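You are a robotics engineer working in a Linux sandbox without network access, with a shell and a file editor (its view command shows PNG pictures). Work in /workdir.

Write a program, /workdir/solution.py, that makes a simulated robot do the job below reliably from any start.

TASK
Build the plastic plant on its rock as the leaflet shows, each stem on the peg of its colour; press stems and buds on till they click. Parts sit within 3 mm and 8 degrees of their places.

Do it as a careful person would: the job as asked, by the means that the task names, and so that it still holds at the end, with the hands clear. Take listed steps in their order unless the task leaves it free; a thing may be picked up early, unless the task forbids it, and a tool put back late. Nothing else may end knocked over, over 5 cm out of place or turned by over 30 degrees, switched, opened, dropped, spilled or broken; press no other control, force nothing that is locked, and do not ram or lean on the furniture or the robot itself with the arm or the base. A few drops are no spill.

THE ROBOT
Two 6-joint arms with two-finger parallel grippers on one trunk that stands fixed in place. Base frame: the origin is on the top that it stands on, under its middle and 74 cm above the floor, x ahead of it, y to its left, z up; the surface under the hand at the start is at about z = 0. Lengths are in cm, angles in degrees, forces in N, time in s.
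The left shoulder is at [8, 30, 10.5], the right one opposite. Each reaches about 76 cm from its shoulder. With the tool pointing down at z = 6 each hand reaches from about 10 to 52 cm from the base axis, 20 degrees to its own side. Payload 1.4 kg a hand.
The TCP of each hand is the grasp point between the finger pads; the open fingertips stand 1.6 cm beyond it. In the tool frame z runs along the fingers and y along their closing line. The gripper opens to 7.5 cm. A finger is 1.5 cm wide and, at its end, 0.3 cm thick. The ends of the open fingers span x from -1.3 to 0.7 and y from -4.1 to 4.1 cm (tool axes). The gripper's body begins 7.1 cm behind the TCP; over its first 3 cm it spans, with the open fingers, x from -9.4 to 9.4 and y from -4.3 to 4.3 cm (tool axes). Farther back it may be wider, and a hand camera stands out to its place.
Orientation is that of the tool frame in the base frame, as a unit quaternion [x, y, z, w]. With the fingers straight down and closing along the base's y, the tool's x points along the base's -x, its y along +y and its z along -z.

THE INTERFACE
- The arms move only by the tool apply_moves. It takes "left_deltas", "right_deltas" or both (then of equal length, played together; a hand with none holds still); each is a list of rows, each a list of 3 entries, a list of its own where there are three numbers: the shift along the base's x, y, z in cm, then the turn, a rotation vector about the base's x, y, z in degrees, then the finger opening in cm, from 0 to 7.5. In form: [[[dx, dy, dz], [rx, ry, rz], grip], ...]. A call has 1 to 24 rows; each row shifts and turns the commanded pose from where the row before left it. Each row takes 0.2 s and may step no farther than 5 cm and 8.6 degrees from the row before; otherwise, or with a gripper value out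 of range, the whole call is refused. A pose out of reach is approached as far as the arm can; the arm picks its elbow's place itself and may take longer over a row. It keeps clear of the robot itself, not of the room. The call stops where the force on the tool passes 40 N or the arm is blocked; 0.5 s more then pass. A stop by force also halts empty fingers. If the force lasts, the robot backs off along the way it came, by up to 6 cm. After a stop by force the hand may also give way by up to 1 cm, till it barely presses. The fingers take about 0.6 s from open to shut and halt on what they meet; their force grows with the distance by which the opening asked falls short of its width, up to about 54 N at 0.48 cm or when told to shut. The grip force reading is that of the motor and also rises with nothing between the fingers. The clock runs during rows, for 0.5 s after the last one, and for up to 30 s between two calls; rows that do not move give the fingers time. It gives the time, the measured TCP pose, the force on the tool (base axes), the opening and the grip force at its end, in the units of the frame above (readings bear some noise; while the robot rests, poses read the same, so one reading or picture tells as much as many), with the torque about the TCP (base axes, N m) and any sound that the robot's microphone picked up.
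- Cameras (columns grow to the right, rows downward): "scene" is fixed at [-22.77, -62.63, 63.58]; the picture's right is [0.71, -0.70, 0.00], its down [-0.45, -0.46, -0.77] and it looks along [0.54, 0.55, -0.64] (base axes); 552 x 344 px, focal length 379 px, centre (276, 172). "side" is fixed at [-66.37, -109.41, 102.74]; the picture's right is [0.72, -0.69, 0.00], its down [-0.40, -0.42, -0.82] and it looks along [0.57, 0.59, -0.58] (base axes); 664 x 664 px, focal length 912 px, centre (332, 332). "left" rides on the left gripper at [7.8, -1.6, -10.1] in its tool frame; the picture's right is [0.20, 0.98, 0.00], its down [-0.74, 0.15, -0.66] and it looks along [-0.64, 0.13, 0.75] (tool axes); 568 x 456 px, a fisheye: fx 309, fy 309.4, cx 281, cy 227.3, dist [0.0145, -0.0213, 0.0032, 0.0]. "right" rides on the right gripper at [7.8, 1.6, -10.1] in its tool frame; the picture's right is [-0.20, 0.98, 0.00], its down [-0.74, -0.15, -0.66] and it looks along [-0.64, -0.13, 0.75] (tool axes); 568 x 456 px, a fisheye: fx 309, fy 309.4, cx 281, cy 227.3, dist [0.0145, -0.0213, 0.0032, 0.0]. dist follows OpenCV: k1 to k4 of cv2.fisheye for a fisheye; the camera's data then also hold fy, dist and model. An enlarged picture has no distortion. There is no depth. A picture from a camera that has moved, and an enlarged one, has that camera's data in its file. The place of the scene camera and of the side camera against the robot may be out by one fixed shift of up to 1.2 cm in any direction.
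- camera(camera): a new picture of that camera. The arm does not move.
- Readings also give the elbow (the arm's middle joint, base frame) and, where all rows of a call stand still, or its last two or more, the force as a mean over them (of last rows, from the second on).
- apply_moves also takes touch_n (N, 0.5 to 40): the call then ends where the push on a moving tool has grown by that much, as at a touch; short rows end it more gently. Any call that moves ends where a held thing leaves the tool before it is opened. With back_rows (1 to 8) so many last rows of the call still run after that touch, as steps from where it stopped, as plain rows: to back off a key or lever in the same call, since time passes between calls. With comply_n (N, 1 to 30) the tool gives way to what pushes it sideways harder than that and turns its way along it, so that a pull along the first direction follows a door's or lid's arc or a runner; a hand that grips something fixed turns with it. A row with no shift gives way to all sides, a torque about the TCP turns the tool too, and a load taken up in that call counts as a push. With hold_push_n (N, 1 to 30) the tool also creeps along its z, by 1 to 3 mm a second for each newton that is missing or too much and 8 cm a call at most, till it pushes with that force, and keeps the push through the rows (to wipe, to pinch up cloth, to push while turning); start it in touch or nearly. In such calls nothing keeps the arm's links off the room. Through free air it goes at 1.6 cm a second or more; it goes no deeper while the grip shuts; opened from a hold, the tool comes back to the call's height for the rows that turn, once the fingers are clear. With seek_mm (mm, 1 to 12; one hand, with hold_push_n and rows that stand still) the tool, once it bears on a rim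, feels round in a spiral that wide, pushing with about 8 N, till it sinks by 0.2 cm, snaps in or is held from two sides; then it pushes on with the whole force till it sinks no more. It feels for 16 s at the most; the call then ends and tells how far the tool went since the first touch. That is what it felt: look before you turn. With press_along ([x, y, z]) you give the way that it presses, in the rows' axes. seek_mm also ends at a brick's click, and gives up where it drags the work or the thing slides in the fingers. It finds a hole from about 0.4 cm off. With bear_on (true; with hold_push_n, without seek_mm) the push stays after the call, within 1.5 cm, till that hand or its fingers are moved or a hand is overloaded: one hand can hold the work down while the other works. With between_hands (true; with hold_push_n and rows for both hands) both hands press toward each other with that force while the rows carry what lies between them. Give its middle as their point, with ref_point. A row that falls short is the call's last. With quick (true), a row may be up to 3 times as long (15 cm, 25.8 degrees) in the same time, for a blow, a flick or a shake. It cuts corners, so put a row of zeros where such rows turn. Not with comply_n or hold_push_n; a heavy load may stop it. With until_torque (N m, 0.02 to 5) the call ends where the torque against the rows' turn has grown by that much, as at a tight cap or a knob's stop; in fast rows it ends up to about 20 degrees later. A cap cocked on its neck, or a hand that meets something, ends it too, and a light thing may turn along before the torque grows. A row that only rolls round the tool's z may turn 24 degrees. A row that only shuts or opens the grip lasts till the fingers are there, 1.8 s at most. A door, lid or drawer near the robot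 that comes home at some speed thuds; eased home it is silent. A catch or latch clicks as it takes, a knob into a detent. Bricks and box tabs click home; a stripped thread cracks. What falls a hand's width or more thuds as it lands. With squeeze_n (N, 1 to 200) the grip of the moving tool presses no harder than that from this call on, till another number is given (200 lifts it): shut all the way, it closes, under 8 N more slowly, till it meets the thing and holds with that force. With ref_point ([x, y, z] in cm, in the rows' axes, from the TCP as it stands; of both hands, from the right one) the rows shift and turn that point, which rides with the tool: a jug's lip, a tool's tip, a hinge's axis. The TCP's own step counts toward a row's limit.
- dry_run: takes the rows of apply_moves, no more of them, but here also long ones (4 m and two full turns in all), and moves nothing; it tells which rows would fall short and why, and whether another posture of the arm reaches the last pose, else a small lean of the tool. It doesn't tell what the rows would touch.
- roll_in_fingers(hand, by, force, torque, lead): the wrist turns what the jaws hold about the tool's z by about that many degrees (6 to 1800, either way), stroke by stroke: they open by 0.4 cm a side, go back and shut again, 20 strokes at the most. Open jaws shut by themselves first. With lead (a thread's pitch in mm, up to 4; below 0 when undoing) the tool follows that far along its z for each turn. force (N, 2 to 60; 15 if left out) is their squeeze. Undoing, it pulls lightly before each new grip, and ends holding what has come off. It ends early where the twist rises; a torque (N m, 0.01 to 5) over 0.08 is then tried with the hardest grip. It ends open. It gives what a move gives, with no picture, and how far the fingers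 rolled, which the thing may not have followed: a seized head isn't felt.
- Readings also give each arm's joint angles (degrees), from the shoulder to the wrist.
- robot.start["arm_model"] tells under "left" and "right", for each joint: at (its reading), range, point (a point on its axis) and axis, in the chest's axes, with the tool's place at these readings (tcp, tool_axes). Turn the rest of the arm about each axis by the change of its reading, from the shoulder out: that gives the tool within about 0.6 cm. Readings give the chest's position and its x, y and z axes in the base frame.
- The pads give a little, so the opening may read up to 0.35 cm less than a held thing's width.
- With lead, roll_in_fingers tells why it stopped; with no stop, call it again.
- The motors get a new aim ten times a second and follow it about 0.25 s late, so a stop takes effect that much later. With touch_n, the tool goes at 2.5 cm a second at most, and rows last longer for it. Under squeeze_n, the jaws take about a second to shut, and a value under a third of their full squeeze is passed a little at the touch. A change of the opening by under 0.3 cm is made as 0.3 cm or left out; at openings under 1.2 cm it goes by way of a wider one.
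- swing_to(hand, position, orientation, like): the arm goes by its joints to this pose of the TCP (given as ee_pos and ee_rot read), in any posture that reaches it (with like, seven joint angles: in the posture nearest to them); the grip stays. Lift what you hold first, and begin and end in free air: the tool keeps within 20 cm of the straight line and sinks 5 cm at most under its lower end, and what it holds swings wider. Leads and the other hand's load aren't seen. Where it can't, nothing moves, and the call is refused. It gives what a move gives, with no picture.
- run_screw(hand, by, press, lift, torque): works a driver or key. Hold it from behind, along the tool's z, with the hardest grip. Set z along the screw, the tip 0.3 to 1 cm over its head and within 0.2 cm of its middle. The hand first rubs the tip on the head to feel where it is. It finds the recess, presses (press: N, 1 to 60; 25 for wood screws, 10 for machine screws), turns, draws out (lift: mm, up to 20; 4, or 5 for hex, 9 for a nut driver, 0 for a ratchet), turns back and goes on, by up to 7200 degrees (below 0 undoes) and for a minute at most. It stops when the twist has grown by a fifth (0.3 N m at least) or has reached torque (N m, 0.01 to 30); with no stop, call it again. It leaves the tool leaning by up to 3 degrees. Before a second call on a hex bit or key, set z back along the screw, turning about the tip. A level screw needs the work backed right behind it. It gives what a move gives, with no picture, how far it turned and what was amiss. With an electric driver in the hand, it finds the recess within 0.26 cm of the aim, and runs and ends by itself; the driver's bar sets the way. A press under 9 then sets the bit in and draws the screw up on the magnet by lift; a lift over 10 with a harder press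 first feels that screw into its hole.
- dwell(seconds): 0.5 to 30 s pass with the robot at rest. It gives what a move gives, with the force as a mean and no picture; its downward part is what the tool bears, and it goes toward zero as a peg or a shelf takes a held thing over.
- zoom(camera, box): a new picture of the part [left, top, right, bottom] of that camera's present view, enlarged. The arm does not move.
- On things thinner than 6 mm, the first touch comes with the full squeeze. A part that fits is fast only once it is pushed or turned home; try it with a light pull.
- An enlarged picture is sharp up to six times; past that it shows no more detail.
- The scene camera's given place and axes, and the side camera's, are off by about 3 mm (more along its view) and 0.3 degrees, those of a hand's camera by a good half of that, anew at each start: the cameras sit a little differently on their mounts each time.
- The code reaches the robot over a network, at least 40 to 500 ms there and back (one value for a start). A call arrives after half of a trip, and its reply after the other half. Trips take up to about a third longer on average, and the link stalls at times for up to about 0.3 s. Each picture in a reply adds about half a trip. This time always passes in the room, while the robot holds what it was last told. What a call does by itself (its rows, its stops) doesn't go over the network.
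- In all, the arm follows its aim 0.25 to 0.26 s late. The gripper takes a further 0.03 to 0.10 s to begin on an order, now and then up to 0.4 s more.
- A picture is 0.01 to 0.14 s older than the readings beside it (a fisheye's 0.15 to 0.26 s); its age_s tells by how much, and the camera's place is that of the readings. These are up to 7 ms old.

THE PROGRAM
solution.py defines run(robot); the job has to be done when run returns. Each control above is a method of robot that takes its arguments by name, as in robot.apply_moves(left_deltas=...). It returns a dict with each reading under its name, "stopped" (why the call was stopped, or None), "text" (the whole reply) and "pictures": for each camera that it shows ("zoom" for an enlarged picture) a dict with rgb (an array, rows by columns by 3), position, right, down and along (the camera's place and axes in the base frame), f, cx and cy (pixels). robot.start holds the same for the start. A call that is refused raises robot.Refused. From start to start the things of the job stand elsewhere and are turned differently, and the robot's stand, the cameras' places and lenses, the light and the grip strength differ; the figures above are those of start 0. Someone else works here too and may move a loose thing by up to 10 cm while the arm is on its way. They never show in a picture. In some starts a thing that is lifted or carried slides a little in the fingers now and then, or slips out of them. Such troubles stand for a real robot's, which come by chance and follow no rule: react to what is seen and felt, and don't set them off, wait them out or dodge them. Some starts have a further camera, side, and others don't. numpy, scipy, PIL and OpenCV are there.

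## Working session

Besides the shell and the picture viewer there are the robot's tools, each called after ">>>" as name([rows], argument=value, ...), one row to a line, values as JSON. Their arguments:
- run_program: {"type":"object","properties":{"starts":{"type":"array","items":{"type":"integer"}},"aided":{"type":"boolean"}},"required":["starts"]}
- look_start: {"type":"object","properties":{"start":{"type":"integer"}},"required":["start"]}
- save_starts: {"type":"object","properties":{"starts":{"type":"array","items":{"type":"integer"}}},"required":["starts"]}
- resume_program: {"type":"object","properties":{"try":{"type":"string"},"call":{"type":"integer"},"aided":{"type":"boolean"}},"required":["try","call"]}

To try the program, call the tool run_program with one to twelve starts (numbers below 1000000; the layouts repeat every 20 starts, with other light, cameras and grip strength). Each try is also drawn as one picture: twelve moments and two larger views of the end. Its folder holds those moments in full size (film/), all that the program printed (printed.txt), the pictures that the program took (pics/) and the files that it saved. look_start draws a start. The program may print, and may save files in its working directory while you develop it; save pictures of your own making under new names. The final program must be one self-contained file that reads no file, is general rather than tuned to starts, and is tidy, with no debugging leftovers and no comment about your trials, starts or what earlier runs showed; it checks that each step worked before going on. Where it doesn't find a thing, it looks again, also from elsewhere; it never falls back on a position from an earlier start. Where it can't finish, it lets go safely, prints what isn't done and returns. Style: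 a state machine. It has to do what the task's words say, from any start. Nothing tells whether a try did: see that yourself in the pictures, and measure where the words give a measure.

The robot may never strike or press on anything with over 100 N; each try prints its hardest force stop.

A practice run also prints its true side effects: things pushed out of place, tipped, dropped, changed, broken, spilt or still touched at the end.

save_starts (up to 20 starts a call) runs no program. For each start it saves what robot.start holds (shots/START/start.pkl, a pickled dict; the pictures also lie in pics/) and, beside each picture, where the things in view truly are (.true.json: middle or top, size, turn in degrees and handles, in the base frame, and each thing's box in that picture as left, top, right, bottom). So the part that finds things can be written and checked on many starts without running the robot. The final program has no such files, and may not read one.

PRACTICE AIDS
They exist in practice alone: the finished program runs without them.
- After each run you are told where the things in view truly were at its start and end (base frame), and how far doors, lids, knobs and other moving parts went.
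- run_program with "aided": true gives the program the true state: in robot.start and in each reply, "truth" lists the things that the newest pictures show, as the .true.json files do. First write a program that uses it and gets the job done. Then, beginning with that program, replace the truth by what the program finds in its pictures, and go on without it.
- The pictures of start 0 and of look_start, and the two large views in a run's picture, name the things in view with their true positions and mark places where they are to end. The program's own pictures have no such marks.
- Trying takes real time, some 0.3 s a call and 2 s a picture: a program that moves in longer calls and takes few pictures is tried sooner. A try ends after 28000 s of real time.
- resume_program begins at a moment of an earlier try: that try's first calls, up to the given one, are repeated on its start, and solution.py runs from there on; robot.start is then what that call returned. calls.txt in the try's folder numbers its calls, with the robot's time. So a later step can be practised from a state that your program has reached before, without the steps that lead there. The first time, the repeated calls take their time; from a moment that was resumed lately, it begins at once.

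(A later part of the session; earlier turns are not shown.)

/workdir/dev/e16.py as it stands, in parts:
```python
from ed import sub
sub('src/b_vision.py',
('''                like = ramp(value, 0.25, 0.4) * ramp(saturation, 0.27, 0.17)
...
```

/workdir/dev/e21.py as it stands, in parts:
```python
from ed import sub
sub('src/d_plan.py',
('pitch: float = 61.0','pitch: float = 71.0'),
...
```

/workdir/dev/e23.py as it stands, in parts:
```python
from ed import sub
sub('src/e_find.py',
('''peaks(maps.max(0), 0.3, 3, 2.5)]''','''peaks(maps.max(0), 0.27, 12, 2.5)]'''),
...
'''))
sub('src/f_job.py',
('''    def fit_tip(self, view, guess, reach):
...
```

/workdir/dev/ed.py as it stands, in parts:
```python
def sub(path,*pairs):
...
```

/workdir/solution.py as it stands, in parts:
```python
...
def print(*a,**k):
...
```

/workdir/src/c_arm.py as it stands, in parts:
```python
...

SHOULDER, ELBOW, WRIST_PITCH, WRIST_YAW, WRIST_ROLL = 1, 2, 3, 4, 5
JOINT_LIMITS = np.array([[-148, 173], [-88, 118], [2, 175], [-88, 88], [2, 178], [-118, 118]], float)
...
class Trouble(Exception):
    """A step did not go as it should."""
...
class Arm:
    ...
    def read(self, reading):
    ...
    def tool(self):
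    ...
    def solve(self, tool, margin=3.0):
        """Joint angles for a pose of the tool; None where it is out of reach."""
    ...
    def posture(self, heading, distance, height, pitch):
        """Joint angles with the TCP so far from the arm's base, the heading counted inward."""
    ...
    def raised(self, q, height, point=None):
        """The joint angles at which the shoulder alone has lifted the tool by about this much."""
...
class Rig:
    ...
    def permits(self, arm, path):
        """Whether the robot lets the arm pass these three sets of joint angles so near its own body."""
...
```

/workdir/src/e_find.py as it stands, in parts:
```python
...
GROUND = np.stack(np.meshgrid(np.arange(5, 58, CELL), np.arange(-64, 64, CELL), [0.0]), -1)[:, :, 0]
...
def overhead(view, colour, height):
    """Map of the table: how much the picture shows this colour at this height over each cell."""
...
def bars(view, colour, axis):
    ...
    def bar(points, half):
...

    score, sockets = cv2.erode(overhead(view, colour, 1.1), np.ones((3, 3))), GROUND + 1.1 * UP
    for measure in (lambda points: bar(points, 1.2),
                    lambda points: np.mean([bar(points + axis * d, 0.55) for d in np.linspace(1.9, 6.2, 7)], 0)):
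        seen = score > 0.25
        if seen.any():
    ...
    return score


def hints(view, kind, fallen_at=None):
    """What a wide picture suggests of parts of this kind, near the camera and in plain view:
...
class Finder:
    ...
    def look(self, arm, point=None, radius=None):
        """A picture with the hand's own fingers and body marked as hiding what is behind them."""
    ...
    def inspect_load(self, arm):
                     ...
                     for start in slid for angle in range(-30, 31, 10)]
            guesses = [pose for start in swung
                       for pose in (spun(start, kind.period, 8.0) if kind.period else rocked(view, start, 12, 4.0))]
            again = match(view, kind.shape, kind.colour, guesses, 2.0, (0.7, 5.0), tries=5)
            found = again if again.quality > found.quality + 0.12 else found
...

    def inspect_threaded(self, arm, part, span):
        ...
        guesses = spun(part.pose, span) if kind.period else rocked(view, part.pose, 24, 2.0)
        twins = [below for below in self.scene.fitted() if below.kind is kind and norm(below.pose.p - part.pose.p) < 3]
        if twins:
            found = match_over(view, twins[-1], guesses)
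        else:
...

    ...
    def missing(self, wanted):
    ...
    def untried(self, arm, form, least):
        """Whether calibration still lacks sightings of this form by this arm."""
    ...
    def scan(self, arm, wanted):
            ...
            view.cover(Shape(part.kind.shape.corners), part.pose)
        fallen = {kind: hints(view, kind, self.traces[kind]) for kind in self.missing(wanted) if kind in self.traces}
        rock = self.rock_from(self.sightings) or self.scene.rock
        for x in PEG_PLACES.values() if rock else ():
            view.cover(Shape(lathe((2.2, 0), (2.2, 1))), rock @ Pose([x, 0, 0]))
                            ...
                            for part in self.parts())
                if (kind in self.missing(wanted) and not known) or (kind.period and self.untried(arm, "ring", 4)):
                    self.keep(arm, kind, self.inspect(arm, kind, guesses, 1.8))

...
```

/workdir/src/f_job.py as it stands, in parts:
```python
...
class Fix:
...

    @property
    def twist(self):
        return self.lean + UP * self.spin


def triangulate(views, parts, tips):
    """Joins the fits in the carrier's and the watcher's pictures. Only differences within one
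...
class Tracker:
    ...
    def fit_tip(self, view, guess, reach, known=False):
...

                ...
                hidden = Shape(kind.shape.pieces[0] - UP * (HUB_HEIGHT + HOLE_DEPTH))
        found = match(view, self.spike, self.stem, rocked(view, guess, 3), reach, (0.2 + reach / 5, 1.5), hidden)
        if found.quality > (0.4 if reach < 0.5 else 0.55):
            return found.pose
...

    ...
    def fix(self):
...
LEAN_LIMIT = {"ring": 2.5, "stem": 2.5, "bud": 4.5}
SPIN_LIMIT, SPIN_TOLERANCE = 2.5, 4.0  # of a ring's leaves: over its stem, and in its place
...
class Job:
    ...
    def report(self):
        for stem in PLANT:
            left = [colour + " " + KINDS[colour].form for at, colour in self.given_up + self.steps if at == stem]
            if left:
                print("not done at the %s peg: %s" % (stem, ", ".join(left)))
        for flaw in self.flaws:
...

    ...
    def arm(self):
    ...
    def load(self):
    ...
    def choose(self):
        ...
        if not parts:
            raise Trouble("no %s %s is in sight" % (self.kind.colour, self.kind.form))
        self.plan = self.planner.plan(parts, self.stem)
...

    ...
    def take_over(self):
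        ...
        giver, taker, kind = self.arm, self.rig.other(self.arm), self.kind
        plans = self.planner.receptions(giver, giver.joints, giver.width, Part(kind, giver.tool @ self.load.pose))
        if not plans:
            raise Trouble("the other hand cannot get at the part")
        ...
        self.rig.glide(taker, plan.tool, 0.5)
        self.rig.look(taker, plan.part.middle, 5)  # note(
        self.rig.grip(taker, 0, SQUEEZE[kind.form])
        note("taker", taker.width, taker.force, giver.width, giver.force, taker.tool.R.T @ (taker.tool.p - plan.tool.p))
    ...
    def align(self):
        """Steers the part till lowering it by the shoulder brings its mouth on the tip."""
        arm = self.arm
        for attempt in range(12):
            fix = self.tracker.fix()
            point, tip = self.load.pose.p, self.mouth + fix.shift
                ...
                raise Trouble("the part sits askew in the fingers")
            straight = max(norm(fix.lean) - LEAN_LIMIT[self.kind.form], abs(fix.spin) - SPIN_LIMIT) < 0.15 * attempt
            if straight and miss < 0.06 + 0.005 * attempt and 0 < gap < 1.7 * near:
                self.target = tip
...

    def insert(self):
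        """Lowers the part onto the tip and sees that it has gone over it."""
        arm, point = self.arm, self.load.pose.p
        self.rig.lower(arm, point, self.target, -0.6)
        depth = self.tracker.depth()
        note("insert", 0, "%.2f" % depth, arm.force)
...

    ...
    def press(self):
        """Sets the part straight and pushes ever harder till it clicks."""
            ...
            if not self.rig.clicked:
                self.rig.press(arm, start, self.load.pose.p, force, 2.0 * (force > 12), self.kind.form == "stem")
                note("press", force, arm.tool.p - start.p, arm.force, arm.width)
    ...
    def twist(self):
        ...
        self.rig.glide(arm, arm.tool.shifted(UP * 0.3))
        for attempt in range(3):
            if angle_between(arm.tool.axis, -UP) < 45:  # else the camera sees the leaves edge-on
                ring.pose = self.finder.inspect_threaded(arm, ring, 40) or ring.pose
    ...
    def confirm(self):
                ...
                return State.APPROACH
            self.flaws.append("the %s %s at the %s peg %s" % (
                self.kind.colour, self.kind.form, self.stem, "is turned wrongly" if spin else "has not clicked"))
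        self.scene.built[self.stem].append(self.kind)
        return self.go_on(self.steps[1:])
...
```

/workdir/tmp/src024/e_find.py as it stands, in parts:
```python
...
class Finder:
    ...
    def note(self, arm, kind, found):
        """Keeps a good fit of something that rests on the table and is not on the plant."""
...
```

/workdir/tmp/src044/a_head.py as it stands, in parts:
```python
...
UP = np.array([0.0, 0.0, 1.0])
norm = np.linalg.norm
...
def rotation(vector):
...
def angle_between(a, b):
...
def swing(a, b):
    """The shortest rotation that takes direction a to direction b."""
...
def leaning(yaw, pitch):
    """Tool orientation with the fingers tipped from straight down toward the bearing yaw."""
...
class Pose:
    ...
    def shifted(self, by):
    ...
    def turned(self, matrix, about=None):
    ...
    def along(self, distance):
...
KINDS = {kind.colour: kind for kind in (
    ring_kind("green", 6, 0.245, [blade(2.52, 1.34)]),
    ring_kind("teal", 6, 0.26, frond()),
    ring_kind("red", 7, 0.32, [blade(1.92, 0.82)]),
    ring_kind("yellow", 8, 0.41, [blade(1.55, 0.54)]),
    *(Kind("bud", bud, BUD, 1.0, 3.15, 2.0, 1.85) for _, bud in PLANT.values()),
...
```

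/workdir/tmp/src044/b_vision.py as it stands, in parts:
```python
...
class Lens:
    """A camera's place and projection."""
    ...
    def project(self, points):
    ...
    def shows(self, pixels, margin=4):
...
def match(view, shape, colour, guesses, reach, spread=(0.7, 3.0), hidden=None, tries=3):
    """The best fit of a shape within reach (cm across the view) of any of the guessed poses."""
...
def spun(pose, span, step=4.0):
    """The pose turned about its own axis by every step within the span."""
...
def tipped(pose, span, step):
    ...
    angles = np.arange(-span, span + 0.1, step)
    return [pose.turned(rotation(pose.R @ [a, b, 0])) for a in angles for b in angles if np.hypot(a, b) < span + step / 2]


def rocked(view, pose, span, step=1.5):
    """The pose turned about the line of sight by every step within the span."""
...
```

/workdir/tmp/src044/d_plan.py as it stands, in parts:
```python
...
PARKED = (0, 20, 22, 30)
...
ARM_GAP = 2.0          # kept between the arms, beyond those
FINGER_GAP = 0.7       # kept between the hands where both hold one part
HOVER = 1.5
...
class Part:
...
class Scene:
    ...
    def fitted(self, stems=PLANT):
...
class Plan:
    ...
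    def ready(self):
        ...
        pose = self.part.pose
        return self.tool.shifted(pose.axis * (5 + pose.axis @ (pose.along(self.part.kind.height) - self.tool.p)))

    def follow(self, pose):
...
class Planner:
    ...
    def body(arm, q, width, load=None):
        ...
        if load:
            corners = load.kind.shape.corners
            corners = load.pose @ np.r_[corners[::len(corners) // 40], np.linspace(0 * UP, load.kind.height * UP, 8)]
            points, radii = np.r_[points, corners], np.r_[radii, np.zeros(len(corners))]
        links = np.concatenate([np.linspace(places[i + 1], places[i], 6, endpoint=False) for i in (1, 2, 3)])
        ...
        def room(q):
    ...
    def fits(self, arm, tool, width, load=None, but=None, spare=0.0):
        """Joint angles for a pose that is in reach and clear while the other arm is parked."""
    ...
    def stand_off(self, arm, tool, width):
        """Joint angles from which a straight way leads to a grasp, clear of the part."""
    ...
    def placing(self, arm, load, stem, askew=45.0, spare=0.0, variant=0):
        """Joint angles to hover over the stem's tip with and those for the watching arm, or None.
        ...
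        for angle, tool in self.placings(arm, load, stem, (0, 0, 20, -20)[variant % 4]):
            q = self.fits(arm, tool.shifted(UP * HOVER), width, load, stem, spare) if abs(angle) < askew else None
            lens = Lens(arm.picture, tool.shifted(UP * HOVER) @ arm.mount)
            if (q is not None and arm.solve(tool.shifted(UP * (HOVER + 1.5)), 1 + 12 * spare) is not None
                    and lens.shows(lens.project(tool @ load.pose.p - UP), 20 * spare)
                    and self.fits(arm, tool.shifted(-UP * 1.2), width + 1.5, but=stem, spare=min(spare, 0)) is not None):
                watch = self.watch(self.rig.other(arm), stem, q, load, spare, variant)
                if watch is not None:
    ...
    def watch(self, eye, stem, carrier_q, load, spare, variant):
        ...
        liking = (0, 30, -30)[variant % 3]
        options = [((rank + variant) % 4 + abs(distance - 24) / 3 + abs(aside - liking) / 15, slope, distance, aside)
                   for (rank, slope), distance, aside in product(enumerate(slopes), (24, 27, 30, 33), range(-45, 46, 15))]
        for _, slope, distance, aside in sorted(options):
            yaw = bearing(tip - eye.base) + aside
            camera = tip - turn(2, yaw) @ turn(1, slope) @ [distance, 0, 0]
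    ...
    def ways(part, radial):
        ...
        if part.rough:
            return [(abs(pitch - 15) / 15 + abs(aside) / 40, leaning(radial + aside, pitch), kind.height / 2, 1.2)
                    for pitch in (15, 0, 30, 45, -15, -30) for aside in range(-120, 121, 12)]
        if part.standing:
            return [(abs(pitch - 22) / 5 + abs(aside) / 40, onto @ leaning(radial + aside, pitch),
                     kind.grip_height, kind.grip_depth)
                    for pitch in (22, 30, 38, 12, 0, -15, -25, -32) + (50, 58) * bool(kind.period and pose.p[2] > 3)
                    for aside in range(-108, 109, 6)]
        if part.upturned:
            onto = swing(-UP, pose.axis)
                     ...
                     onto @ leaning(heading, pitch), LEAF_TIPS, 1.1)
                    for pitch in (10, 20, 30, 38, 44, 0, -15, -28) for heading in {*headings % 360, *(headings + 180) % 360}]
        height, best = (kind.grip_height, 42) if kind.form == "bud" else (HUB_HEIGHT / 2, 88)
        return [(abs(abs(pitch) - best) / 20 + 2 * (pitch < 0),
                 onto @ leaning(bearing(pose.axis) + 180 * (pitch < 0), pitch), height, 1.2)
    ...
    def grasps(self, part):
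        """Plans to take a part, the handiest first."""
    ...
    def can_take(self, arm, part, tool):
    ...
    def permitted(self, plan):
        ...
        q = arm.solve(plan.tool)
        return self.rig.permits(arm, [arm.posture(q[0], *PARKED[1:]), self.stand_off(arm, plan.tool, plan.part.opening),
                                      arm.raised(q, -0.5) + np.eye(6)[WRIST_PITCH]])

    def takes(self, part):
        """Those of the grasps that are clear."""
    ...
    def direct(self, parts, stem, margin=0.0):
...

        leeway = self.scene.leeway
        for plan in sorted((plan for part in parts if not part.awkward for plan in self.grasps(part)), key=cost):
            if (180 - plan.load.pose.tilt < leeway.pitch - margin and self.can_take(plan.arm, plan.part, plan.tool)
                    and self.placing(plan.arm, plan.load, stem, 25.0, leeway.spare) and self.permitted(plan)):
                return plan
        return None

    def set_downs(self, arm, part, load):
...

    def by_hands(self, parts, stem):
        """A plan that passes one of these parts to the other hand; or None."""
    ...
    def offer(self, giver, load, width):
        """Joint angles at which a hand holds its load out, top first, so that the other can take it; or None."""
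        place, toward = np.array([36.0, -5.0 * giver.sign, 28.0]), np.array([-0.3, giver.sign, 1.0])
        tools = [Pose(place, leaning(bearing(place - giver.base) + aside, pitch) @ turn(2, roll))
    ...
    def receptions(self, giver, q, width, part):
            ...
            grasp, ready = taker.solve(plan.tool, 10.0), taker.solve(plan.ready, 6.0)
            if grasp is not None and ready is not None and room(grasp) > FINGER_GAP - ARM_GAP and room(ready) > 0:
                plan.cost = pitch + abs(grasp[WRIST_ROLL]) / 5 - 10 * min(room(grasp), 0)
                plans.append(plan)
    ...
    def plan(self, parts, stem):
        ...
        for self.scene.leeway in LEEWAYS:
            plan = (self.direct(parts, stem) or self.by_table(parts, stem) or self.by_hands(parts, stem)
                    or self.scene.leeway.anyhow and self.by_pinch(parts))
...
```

```bash
cd /workdir; cp -r src tmp/src_e23; cat > dev/e24.py <<'EOF'
from ed import sub
sub('src/b_vision.py',
("""    return [pose.turned(rotation(pose.R @ [a, b, 0])) for a in angles for b in angles if np.hypot(a, b) < span + step / 2]
""","""    return [pose.turned(rotation(pose.R @ [a, b, 0]))
            for a, b in product(angles, angles) if np.hypot(a, b) < span + step / 2]
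"""))
sub('src/d_plan.py',
("""        return self.tool.shifted(pose.axis * (5 + pose.axis @ (pose.along(self.part.kind.height) - self.tool.p)))
""","""        top = pose.along(self.part.kind.height)
        return self.tool.shifted(pose.axis * (5 + pose.axis @ (top - self.tool.p)))
"""),
("""            corners = load.kind.shape.corners
            corners = load.pose @ np.r_[corners[::len(corners) // 40], np.linspace(0 * UP, load.kind.height * UP, 8)]
""","""            corners, spine = load.kind.shape.corners, np.linspace(0 * UP, load.kind.height * UP, 8)
            corners = load.pose @ np.r_[corners[::len(corners) // 40], spine]
"""),
("""            q = self.fits(arm, tool.shifted(UP * HOVER), width, load, stem, spare) if abs(angle) < askew else None
            lens = Lens(arm.picture, tool.shifted(UP * HOVER) @ arm.mount)
            if (q is not None and arm.solve(tool.shifted(UP * (HOVER + 1.5)), 1 + 12 * spare) is not None
                    and lens.shows(lens.project(tool @ load.pose.p - UP), 20 * spare)
                    and self.fits(arm, tool.shifted(-UP * 1.2), width + 1.5, but=stem, spare=min(spare, 0)) is not None):
""","""            high, hover, low = (tool.shifted(UP * height) for height in (HOVER + 1.5, HOVER, -1.2))
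            q = self.fits(arm, hover, width, load, stem, spare) if abs(angle) < askew else None
            lens = Lens(arm.picture, hover @ arm.mount)
            if (q is not None and arm.solve(high, 1 + 12 * spare) is not None
                    and lens.shows(lens.project(tool @ load.pose.p - UP), 20 * spare)
                    and self.fits(arm, low, width + 1.5, but=stem, spare=min(spare, 0)) is not None):
"""),
("""        options = [((rank + variant) % 4 + abs(distance - 24) / 3 + abs(aside - liking) / 15, slope, distance, aside)
                   for (rank, slope), distance, aside in product(enumerate(slopes), (24, 27, 30, 33), range(-45, 46, 15))]
""","""        options = [((rank + variant) % 4 + abs(distance - 24) / 3 + abs(aside - liking) / 15,
                    slope, distance, aside) for rank, slope in enumerate(slopes)
                   for distance in (24, 27, 30, 33) for aside in range(-45, 46, 15)]
"""),
("""            return [(abs(pitch - 15) / 15 + abs(aside) / 40, leaning(radial + aside, pitch), kind.height / 2, 1.2)
""","""            return [(abs(pitch - 15) / 15 + abs(aside) / 40, leaning(radial + aside, pitch),
                     kind.height / 2, 1.2)
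"""),
("""            return [(abs(pitch - 22) / 5 + abs(aside) / 40, onto @ leaning(radial + aside, pitch),
                     kind.grip_height, kind.grip_depth)
                    for pitch in (22, 30, 38, 12, 0, -15, -25, -32) + (50, 58) * bool(kind.period and pose.p[2] > 3)
                    for aside in range(-108, 109, 6)]
""","""            steep = (50, 58) if kind.period and pose.p[2] > 3 else ()
            return [(abs(pitch - 22) / 5 + abs(aside) / 40, onto @ leaning(radial + aside, pitch),
                     kind.grip_height, kind.grip_depth)
                    for pitch in (22, 30, 38, 12, 0, -15, -25, -32, *steep) for aside in range(-108, 109, 6)]
"""),
("""                    for pitch in (10, 20, 30, 38, 44, 0, -15, -28) for heading in {*headings % 360, *(headings + 180) % 360}]
""","""                    for pitch in (10, 20, 30, 38, 44, 0, -15, -28)
                    for heading in {*headings % 360, *(headings + 180) % 360}]
"""),
("""        return self.rig.permits(arm, [arm.posture(q[0], *PARKED[1:]), self.stand_off(arm, plan.tool, plan.part.opening),
                                      arm.raised(q, -0.5) + np.eye(6)[WRIST_PITCH]])
""","""        return self.rig.permits(arm, [arm.posture(q[0], *PARKED[1:]),
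                                      self.stand_off(arm, plan.tool, plan.part.opening),
                                      arm.raised(q, -0.5) + np.eye(6)[WRIST_PITCH]])
"""),
("""        leeway = self.scene.leeway
        for plan in sorted((plan for part in parts if not part.awkward for plan in self.grasps(part)), key=cost):
            if (180 - plan.load.pose.tilt < leeway.pitch - margin and self.can_take(plan.arm, plan.part, plan.tool)
                    and self.placing(plan.arm, plan.load, stem, 25.0, leeway.spare) and self.permitted(plan)):
""","""        leeway = self.scene.leeway
        plans = [plan for part in parts if not part.awkward for plan in self.grasps(part)]
        for plan in sorted(plans, key=cost):
            if (180 - plan.load.pose.tilt < leeway.pitch - margin
                    and self.can_take(plan.arm, plan.part, plan.tool)
                    and self.placing(plan.arm, plan.load, stem, 25.0, leeway.spare) and self.permitted(plan)):
"""),
("""        \"\"\"Joint angles at which a hand holds its load out, top first, so that the other can take it; or None.\"\"\"
""","""        \"\"\"Joint angles at which a hand holds its load out, top first, to the other hand; or None.\"\"\"
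"""),
("""            if grasp is not None and ready is not None and room(grasp) > FINGER_GAP - ARM_GAP and room(ready) > 0:
""","""            if grasp is None or ready is None:
                continue
            if room(grasp) > FINGER_GAP - ARM_GAP and room(ready) > 0:
"""))
sub('src/e_find.py',
("""                    lambda points: np.mean([bar(points + axis * d, 0.55) for d in np.linspace(1.9, 6.2, 7)], 0)):
""","""                    lambda points: np.mean([bar(points + axis * d, 0.55) for d in rod], 0)):
"""),
("""    score, sockets = cv2.erode(overhead(view, colour, 1.1), np.ones((3, 3))), GROUND + 1.1 * UP
""","""    score, sockets = cv2.erode(overhead(view, colour, 1.1), np.ones((3, 3))), GROUND + 1.1 * UP
    rod = np.linspace(1.9, 6.2, 7)
"""),
("""            guesses = [pose for start in swung
                       for pose in (spun(start, kind.period, 8.0) if kind.period else rocked(view, start, 12, 4.0))]
""","""            guesses = [pose for start in swung for pose in
                       (spun(start, kind.period, 8.0) if kind.period else rocked(view, start, 12, 4.0))]
"""),
("""        twins = [below for below in self.scene.fitted() if below.kind is kind and norm(below.pose.p - part.pose.p) < 3]
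""","""        twins = [below for below in self.scene.fitted()
                 if below.kind is kind and norm(below.pose.p - part.pose.p) < 3]
"""),
("""        fallen = {kind: hints(view, kind, self.traces[kind]) for kind in self.missing(wanted) if kind in self.traces}
""","""        fallen = {kind: hints(view, kind, self.traces[kind])
                  for kind in self.missing(wanted) if kind in self.traces}
"""),
("""                if (kind in self.missing(wanted) and not known) or (kind.period and self.untried(arm, "ring", 4)):
""","""                needed = kind in self.missing(wanted) and not known
                if needed or (kind.period and self.untried(arm, "ring", 4)):
"""))
sub('src/f_job.py',
("""        found = match(view, self.spike, self.stem, rocked(view, guess, 3), reach, (0.2 + reach / 5, 1.5), hidden)
""","""        spread = (0.2 + reach / 5, 1.5)
        found = match(view, self.spike, self.stem, rocked(view, guess, 3), reach, spread, hidden)
"""),
("""            left = [colour + " " + KINDS[colour].form for at, colour in self.given_up + self.steps if at == stem]
""","""            left = [colour + " " + KINDS[colour].form
                    for at, colour in self.given_up + self.steps if at == stem]
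"""),
("""        plans = self.planner.receptions(giver, giver.joints, giver.width, Part(kind, giver.tool @ self.load.pose))
""","""        offered = Part(kind, giver.tool @ self.load.pose)
        plans = self.planner.receptions(giver, giver.joints, giver.width, offered)
"""),
("""        self.rig.look(taker, plan.part.middle, 5)  # note(
""",""),
("""            straight = max(norm(fix.lean) - LEAN_LIMIT[self.kind.form], abs(fix.spin) - SPIN_LIMIT) < 0.15 * attempt
""","""            excess = max(norm(fix.lean) - LEAN_LIMIT[self.kind.form], abs(fix.spin) - SPIN_LIMIT)
            straight = excess < 0.15 * attempt
"""),
("""        arm = self.arm
        start = arm.tool.turned(swing((arm.tool @ self.load.pose).axis, UP), self.mouth)
""","""        arm, point = self.arm, self.load.pose.p
        start = arm.tool.turned(swing((arm.tool @ self.load.pose).axis, UP), self.mouth)
"""),
("""self.rig.press(arm, start, self.load.pose.p, force,""","""self.rig.press(arm, start, point, force,"""),
("""        for attempt in range(3):
            if angle_between(arm.tool.axis""","""        for _ in range(3):
            if angle_between(arm.tool.axis"""),
("""            self.flaws.append("the %s %s at the %s peg %s" % (
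                self.kind.colour, self.kind.form, self.stem, "is turned wrongly" if spin else "has not clicked"))
""","""            flaw = "is turned wrongly" if spin else "has not clicked"
            self.flaws.append("the %s %s at the %s peg %s" % (self.kind.colour, self.kind.form, self.stem, flaw))
"""))
EOF
cd dev && python3 e24.py; cd ..; cat > final.sh <<'EOF'
#!/bin/bash
cd /workdir; cat src/a_head.py src/b_vision.py src/c_arm.py src/d_plan.py src/e_find.py src/f_job.py | grep -v '^ *note(' > solution.py; python3 -c "import solution"
EOF
chmod +x final.sh; ./final.sh; grep -n "note" solution.py; awk 'length>112 {print FILENAME": "FNR": "length}' solution.py; wc solution.py
cat > dev/unused.py <<'EOF'
import ast,re,collections
s=open('/workdir/solution.py').read(); t=ast.parse(s)
words=collections.Counter(re.findall(r'[A-Za-z_]\w*',re.sub(r'"""[\s\S]*?"""|#.*','',s)))
defs=set()
for n in ast.walk(t):
    if isinstance(n,(ast.FunctionDef,ast.ClassDef)): defs.add(n.name)
    if isinstance(n,ast.Name) and isinstance(n.ctx,ast.Store): defs.add(n.id)
    if isinstance(n,ast.Attribute) and isinstance(n.ctx,ast.Store): defs.add(n.attr)
    if isinstance(n,ast.alias): defs.add(n.asname or n.name)
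    if isinstance(n,ast.arg): defs.add(n.arg)
print([d for d in defs if words[d]<2])
for f in ast.walk(t):
    if isinstance(f,ast.FunctionDef):
        st={n.id for n in ast.walk(f) if isinstance(n,ast.Name) and isinstance(n.ctx,ast.Store)}|{a.arg for a in f.args.args}
        ld={n.id for n in ast.walk(f) if isinstance(n,ast.Name) and isinstance(n.ctx,ast.Load)}
        u=st-ld-{'_','self'}
        if u: print(f.name,u)
EOF
python3 dev/unused.py
```

```text
1961:        """Looks whether this step's part is on its stem, and notes how it is turned."""
solution.py: 2219: 113
  2259  12971 107299 solution.py
['give_up', 'approach', 'insert', 'ELBOW', 'hold_out', 'align', 'choose', 'recover', 'release', 'take_over', '__matmul__', 'confirm', 'carry', 'set_down']
by_hands {'stem'}
```

```bash
cd /workdir; cat > dev/e25.py <<'EOF'
from ed import sub
sub('src/d_plan.py',("def by_hands(self, parts, stem):","def by_hands(self, parts):"),("self.by_hands(parts, stem)","self.by_hands(parts)"))
sub('src/c_arm.py',("SHOULDER, ELBOW, WRIST_PITCH, WRIST_YAW, WRIST_ROLL = 1, 2, 3, 4, 5","SHOULDER, WRIST_PITCH, WRIST_YAW, WRIST_ROLL = 1, 3, 4, 5  # among an arm's six joints"))
sub('src/f_job.py',("""            flaw = "is turned wrongly" if spin else "has not clicked"
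            self.flaws.append("the %s %s at the %s peg %s" % (self.kind.colour, self.kind.form, self.stem, flaw))
""","""            flaw = "is turned wrongly" if spin else "has not clicked"
            self.flaws.append("the %s at the %s peg %s" % (self.kind.name, self.stem, flaw))
"""),
("""            left = [colour + " " + KINDS[colour].form
                    for at, colour in self.given_up + self.steps if at == stem]
""","""            left = [KINDS[colour].name for at, colour in self.given_up + self.steps if at == stem]
"""),
("""raise Trouble("no %s %s is in sight" % (self.kind.colour, self.kind.form))""","""raise Trouble("no %s is in sight" % self.kind.name)"""))
sub('src/a_head.py',("""    @property
    def grip_depth(self):""","""    @property
    def name(self):
        return self.colour + " " + self.form

    @property
    def grip_depth(self):"""))
EOF
cd dev && python3 e25.py; cd ..; grep -n "by_hands\|ELBOW" dev/*.py | grep -v "^dev/e[0-9]" | head; ./b.sh src/f_job.py; cd dev; timeout 550 python3 fake.py 0 6 2>&1 | tail -5 | cut -c1-400
```

```text
0 10 s legs [ 0 86 17  3  1] whR22/-4d27s15 blR22/3d27s15 brR22/-3d27s15 H grR22/-1d30s30 grL22/-2d30s30 H grR22/3d30s30 grL30/-3d30s30 teL22/4d30s30 teL22/-1d30s30 teL30/3d30s30 teL30/10d27s26 reR22/-1d30s30 reR22/-1d30s30 reR22/-0d30s30 yeR22/-2d30s30 yeR22/1d30s30 yeR22/-2d30s30 orR22/-4d27s15 shift[purple r [ 41.6 -29.5]->[ 34.5 -31.3]] puR58/-0d24s15 piR22/-2d24s15
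6 12 s legs [ 0 78 41  1] H whL22/-5d27s15 H blL38/-2d27s15 H brL22/2d27s15 grL22/5d30s30 grL22/3d33s30 grL22/-3d30s26 grL22/-6d30s26 teL22/2d33s30 teL22/-1d33s30 teL22/1d30s26 teL22/2d30s26 H reL22/6d30s30 H reL22/-4d33s30 H reL30/-6d30s26 H yeL22/10d30s30 H yeL22/-3d33s30 H yeL22/-0d30s26 H orR50/-2d24s15 shift[purple l [41.6  0.5]->[35.1 -1.9]] H puL58/1d27s15 shift[pink r [40.8 -7.9]->[28.3 -2
```

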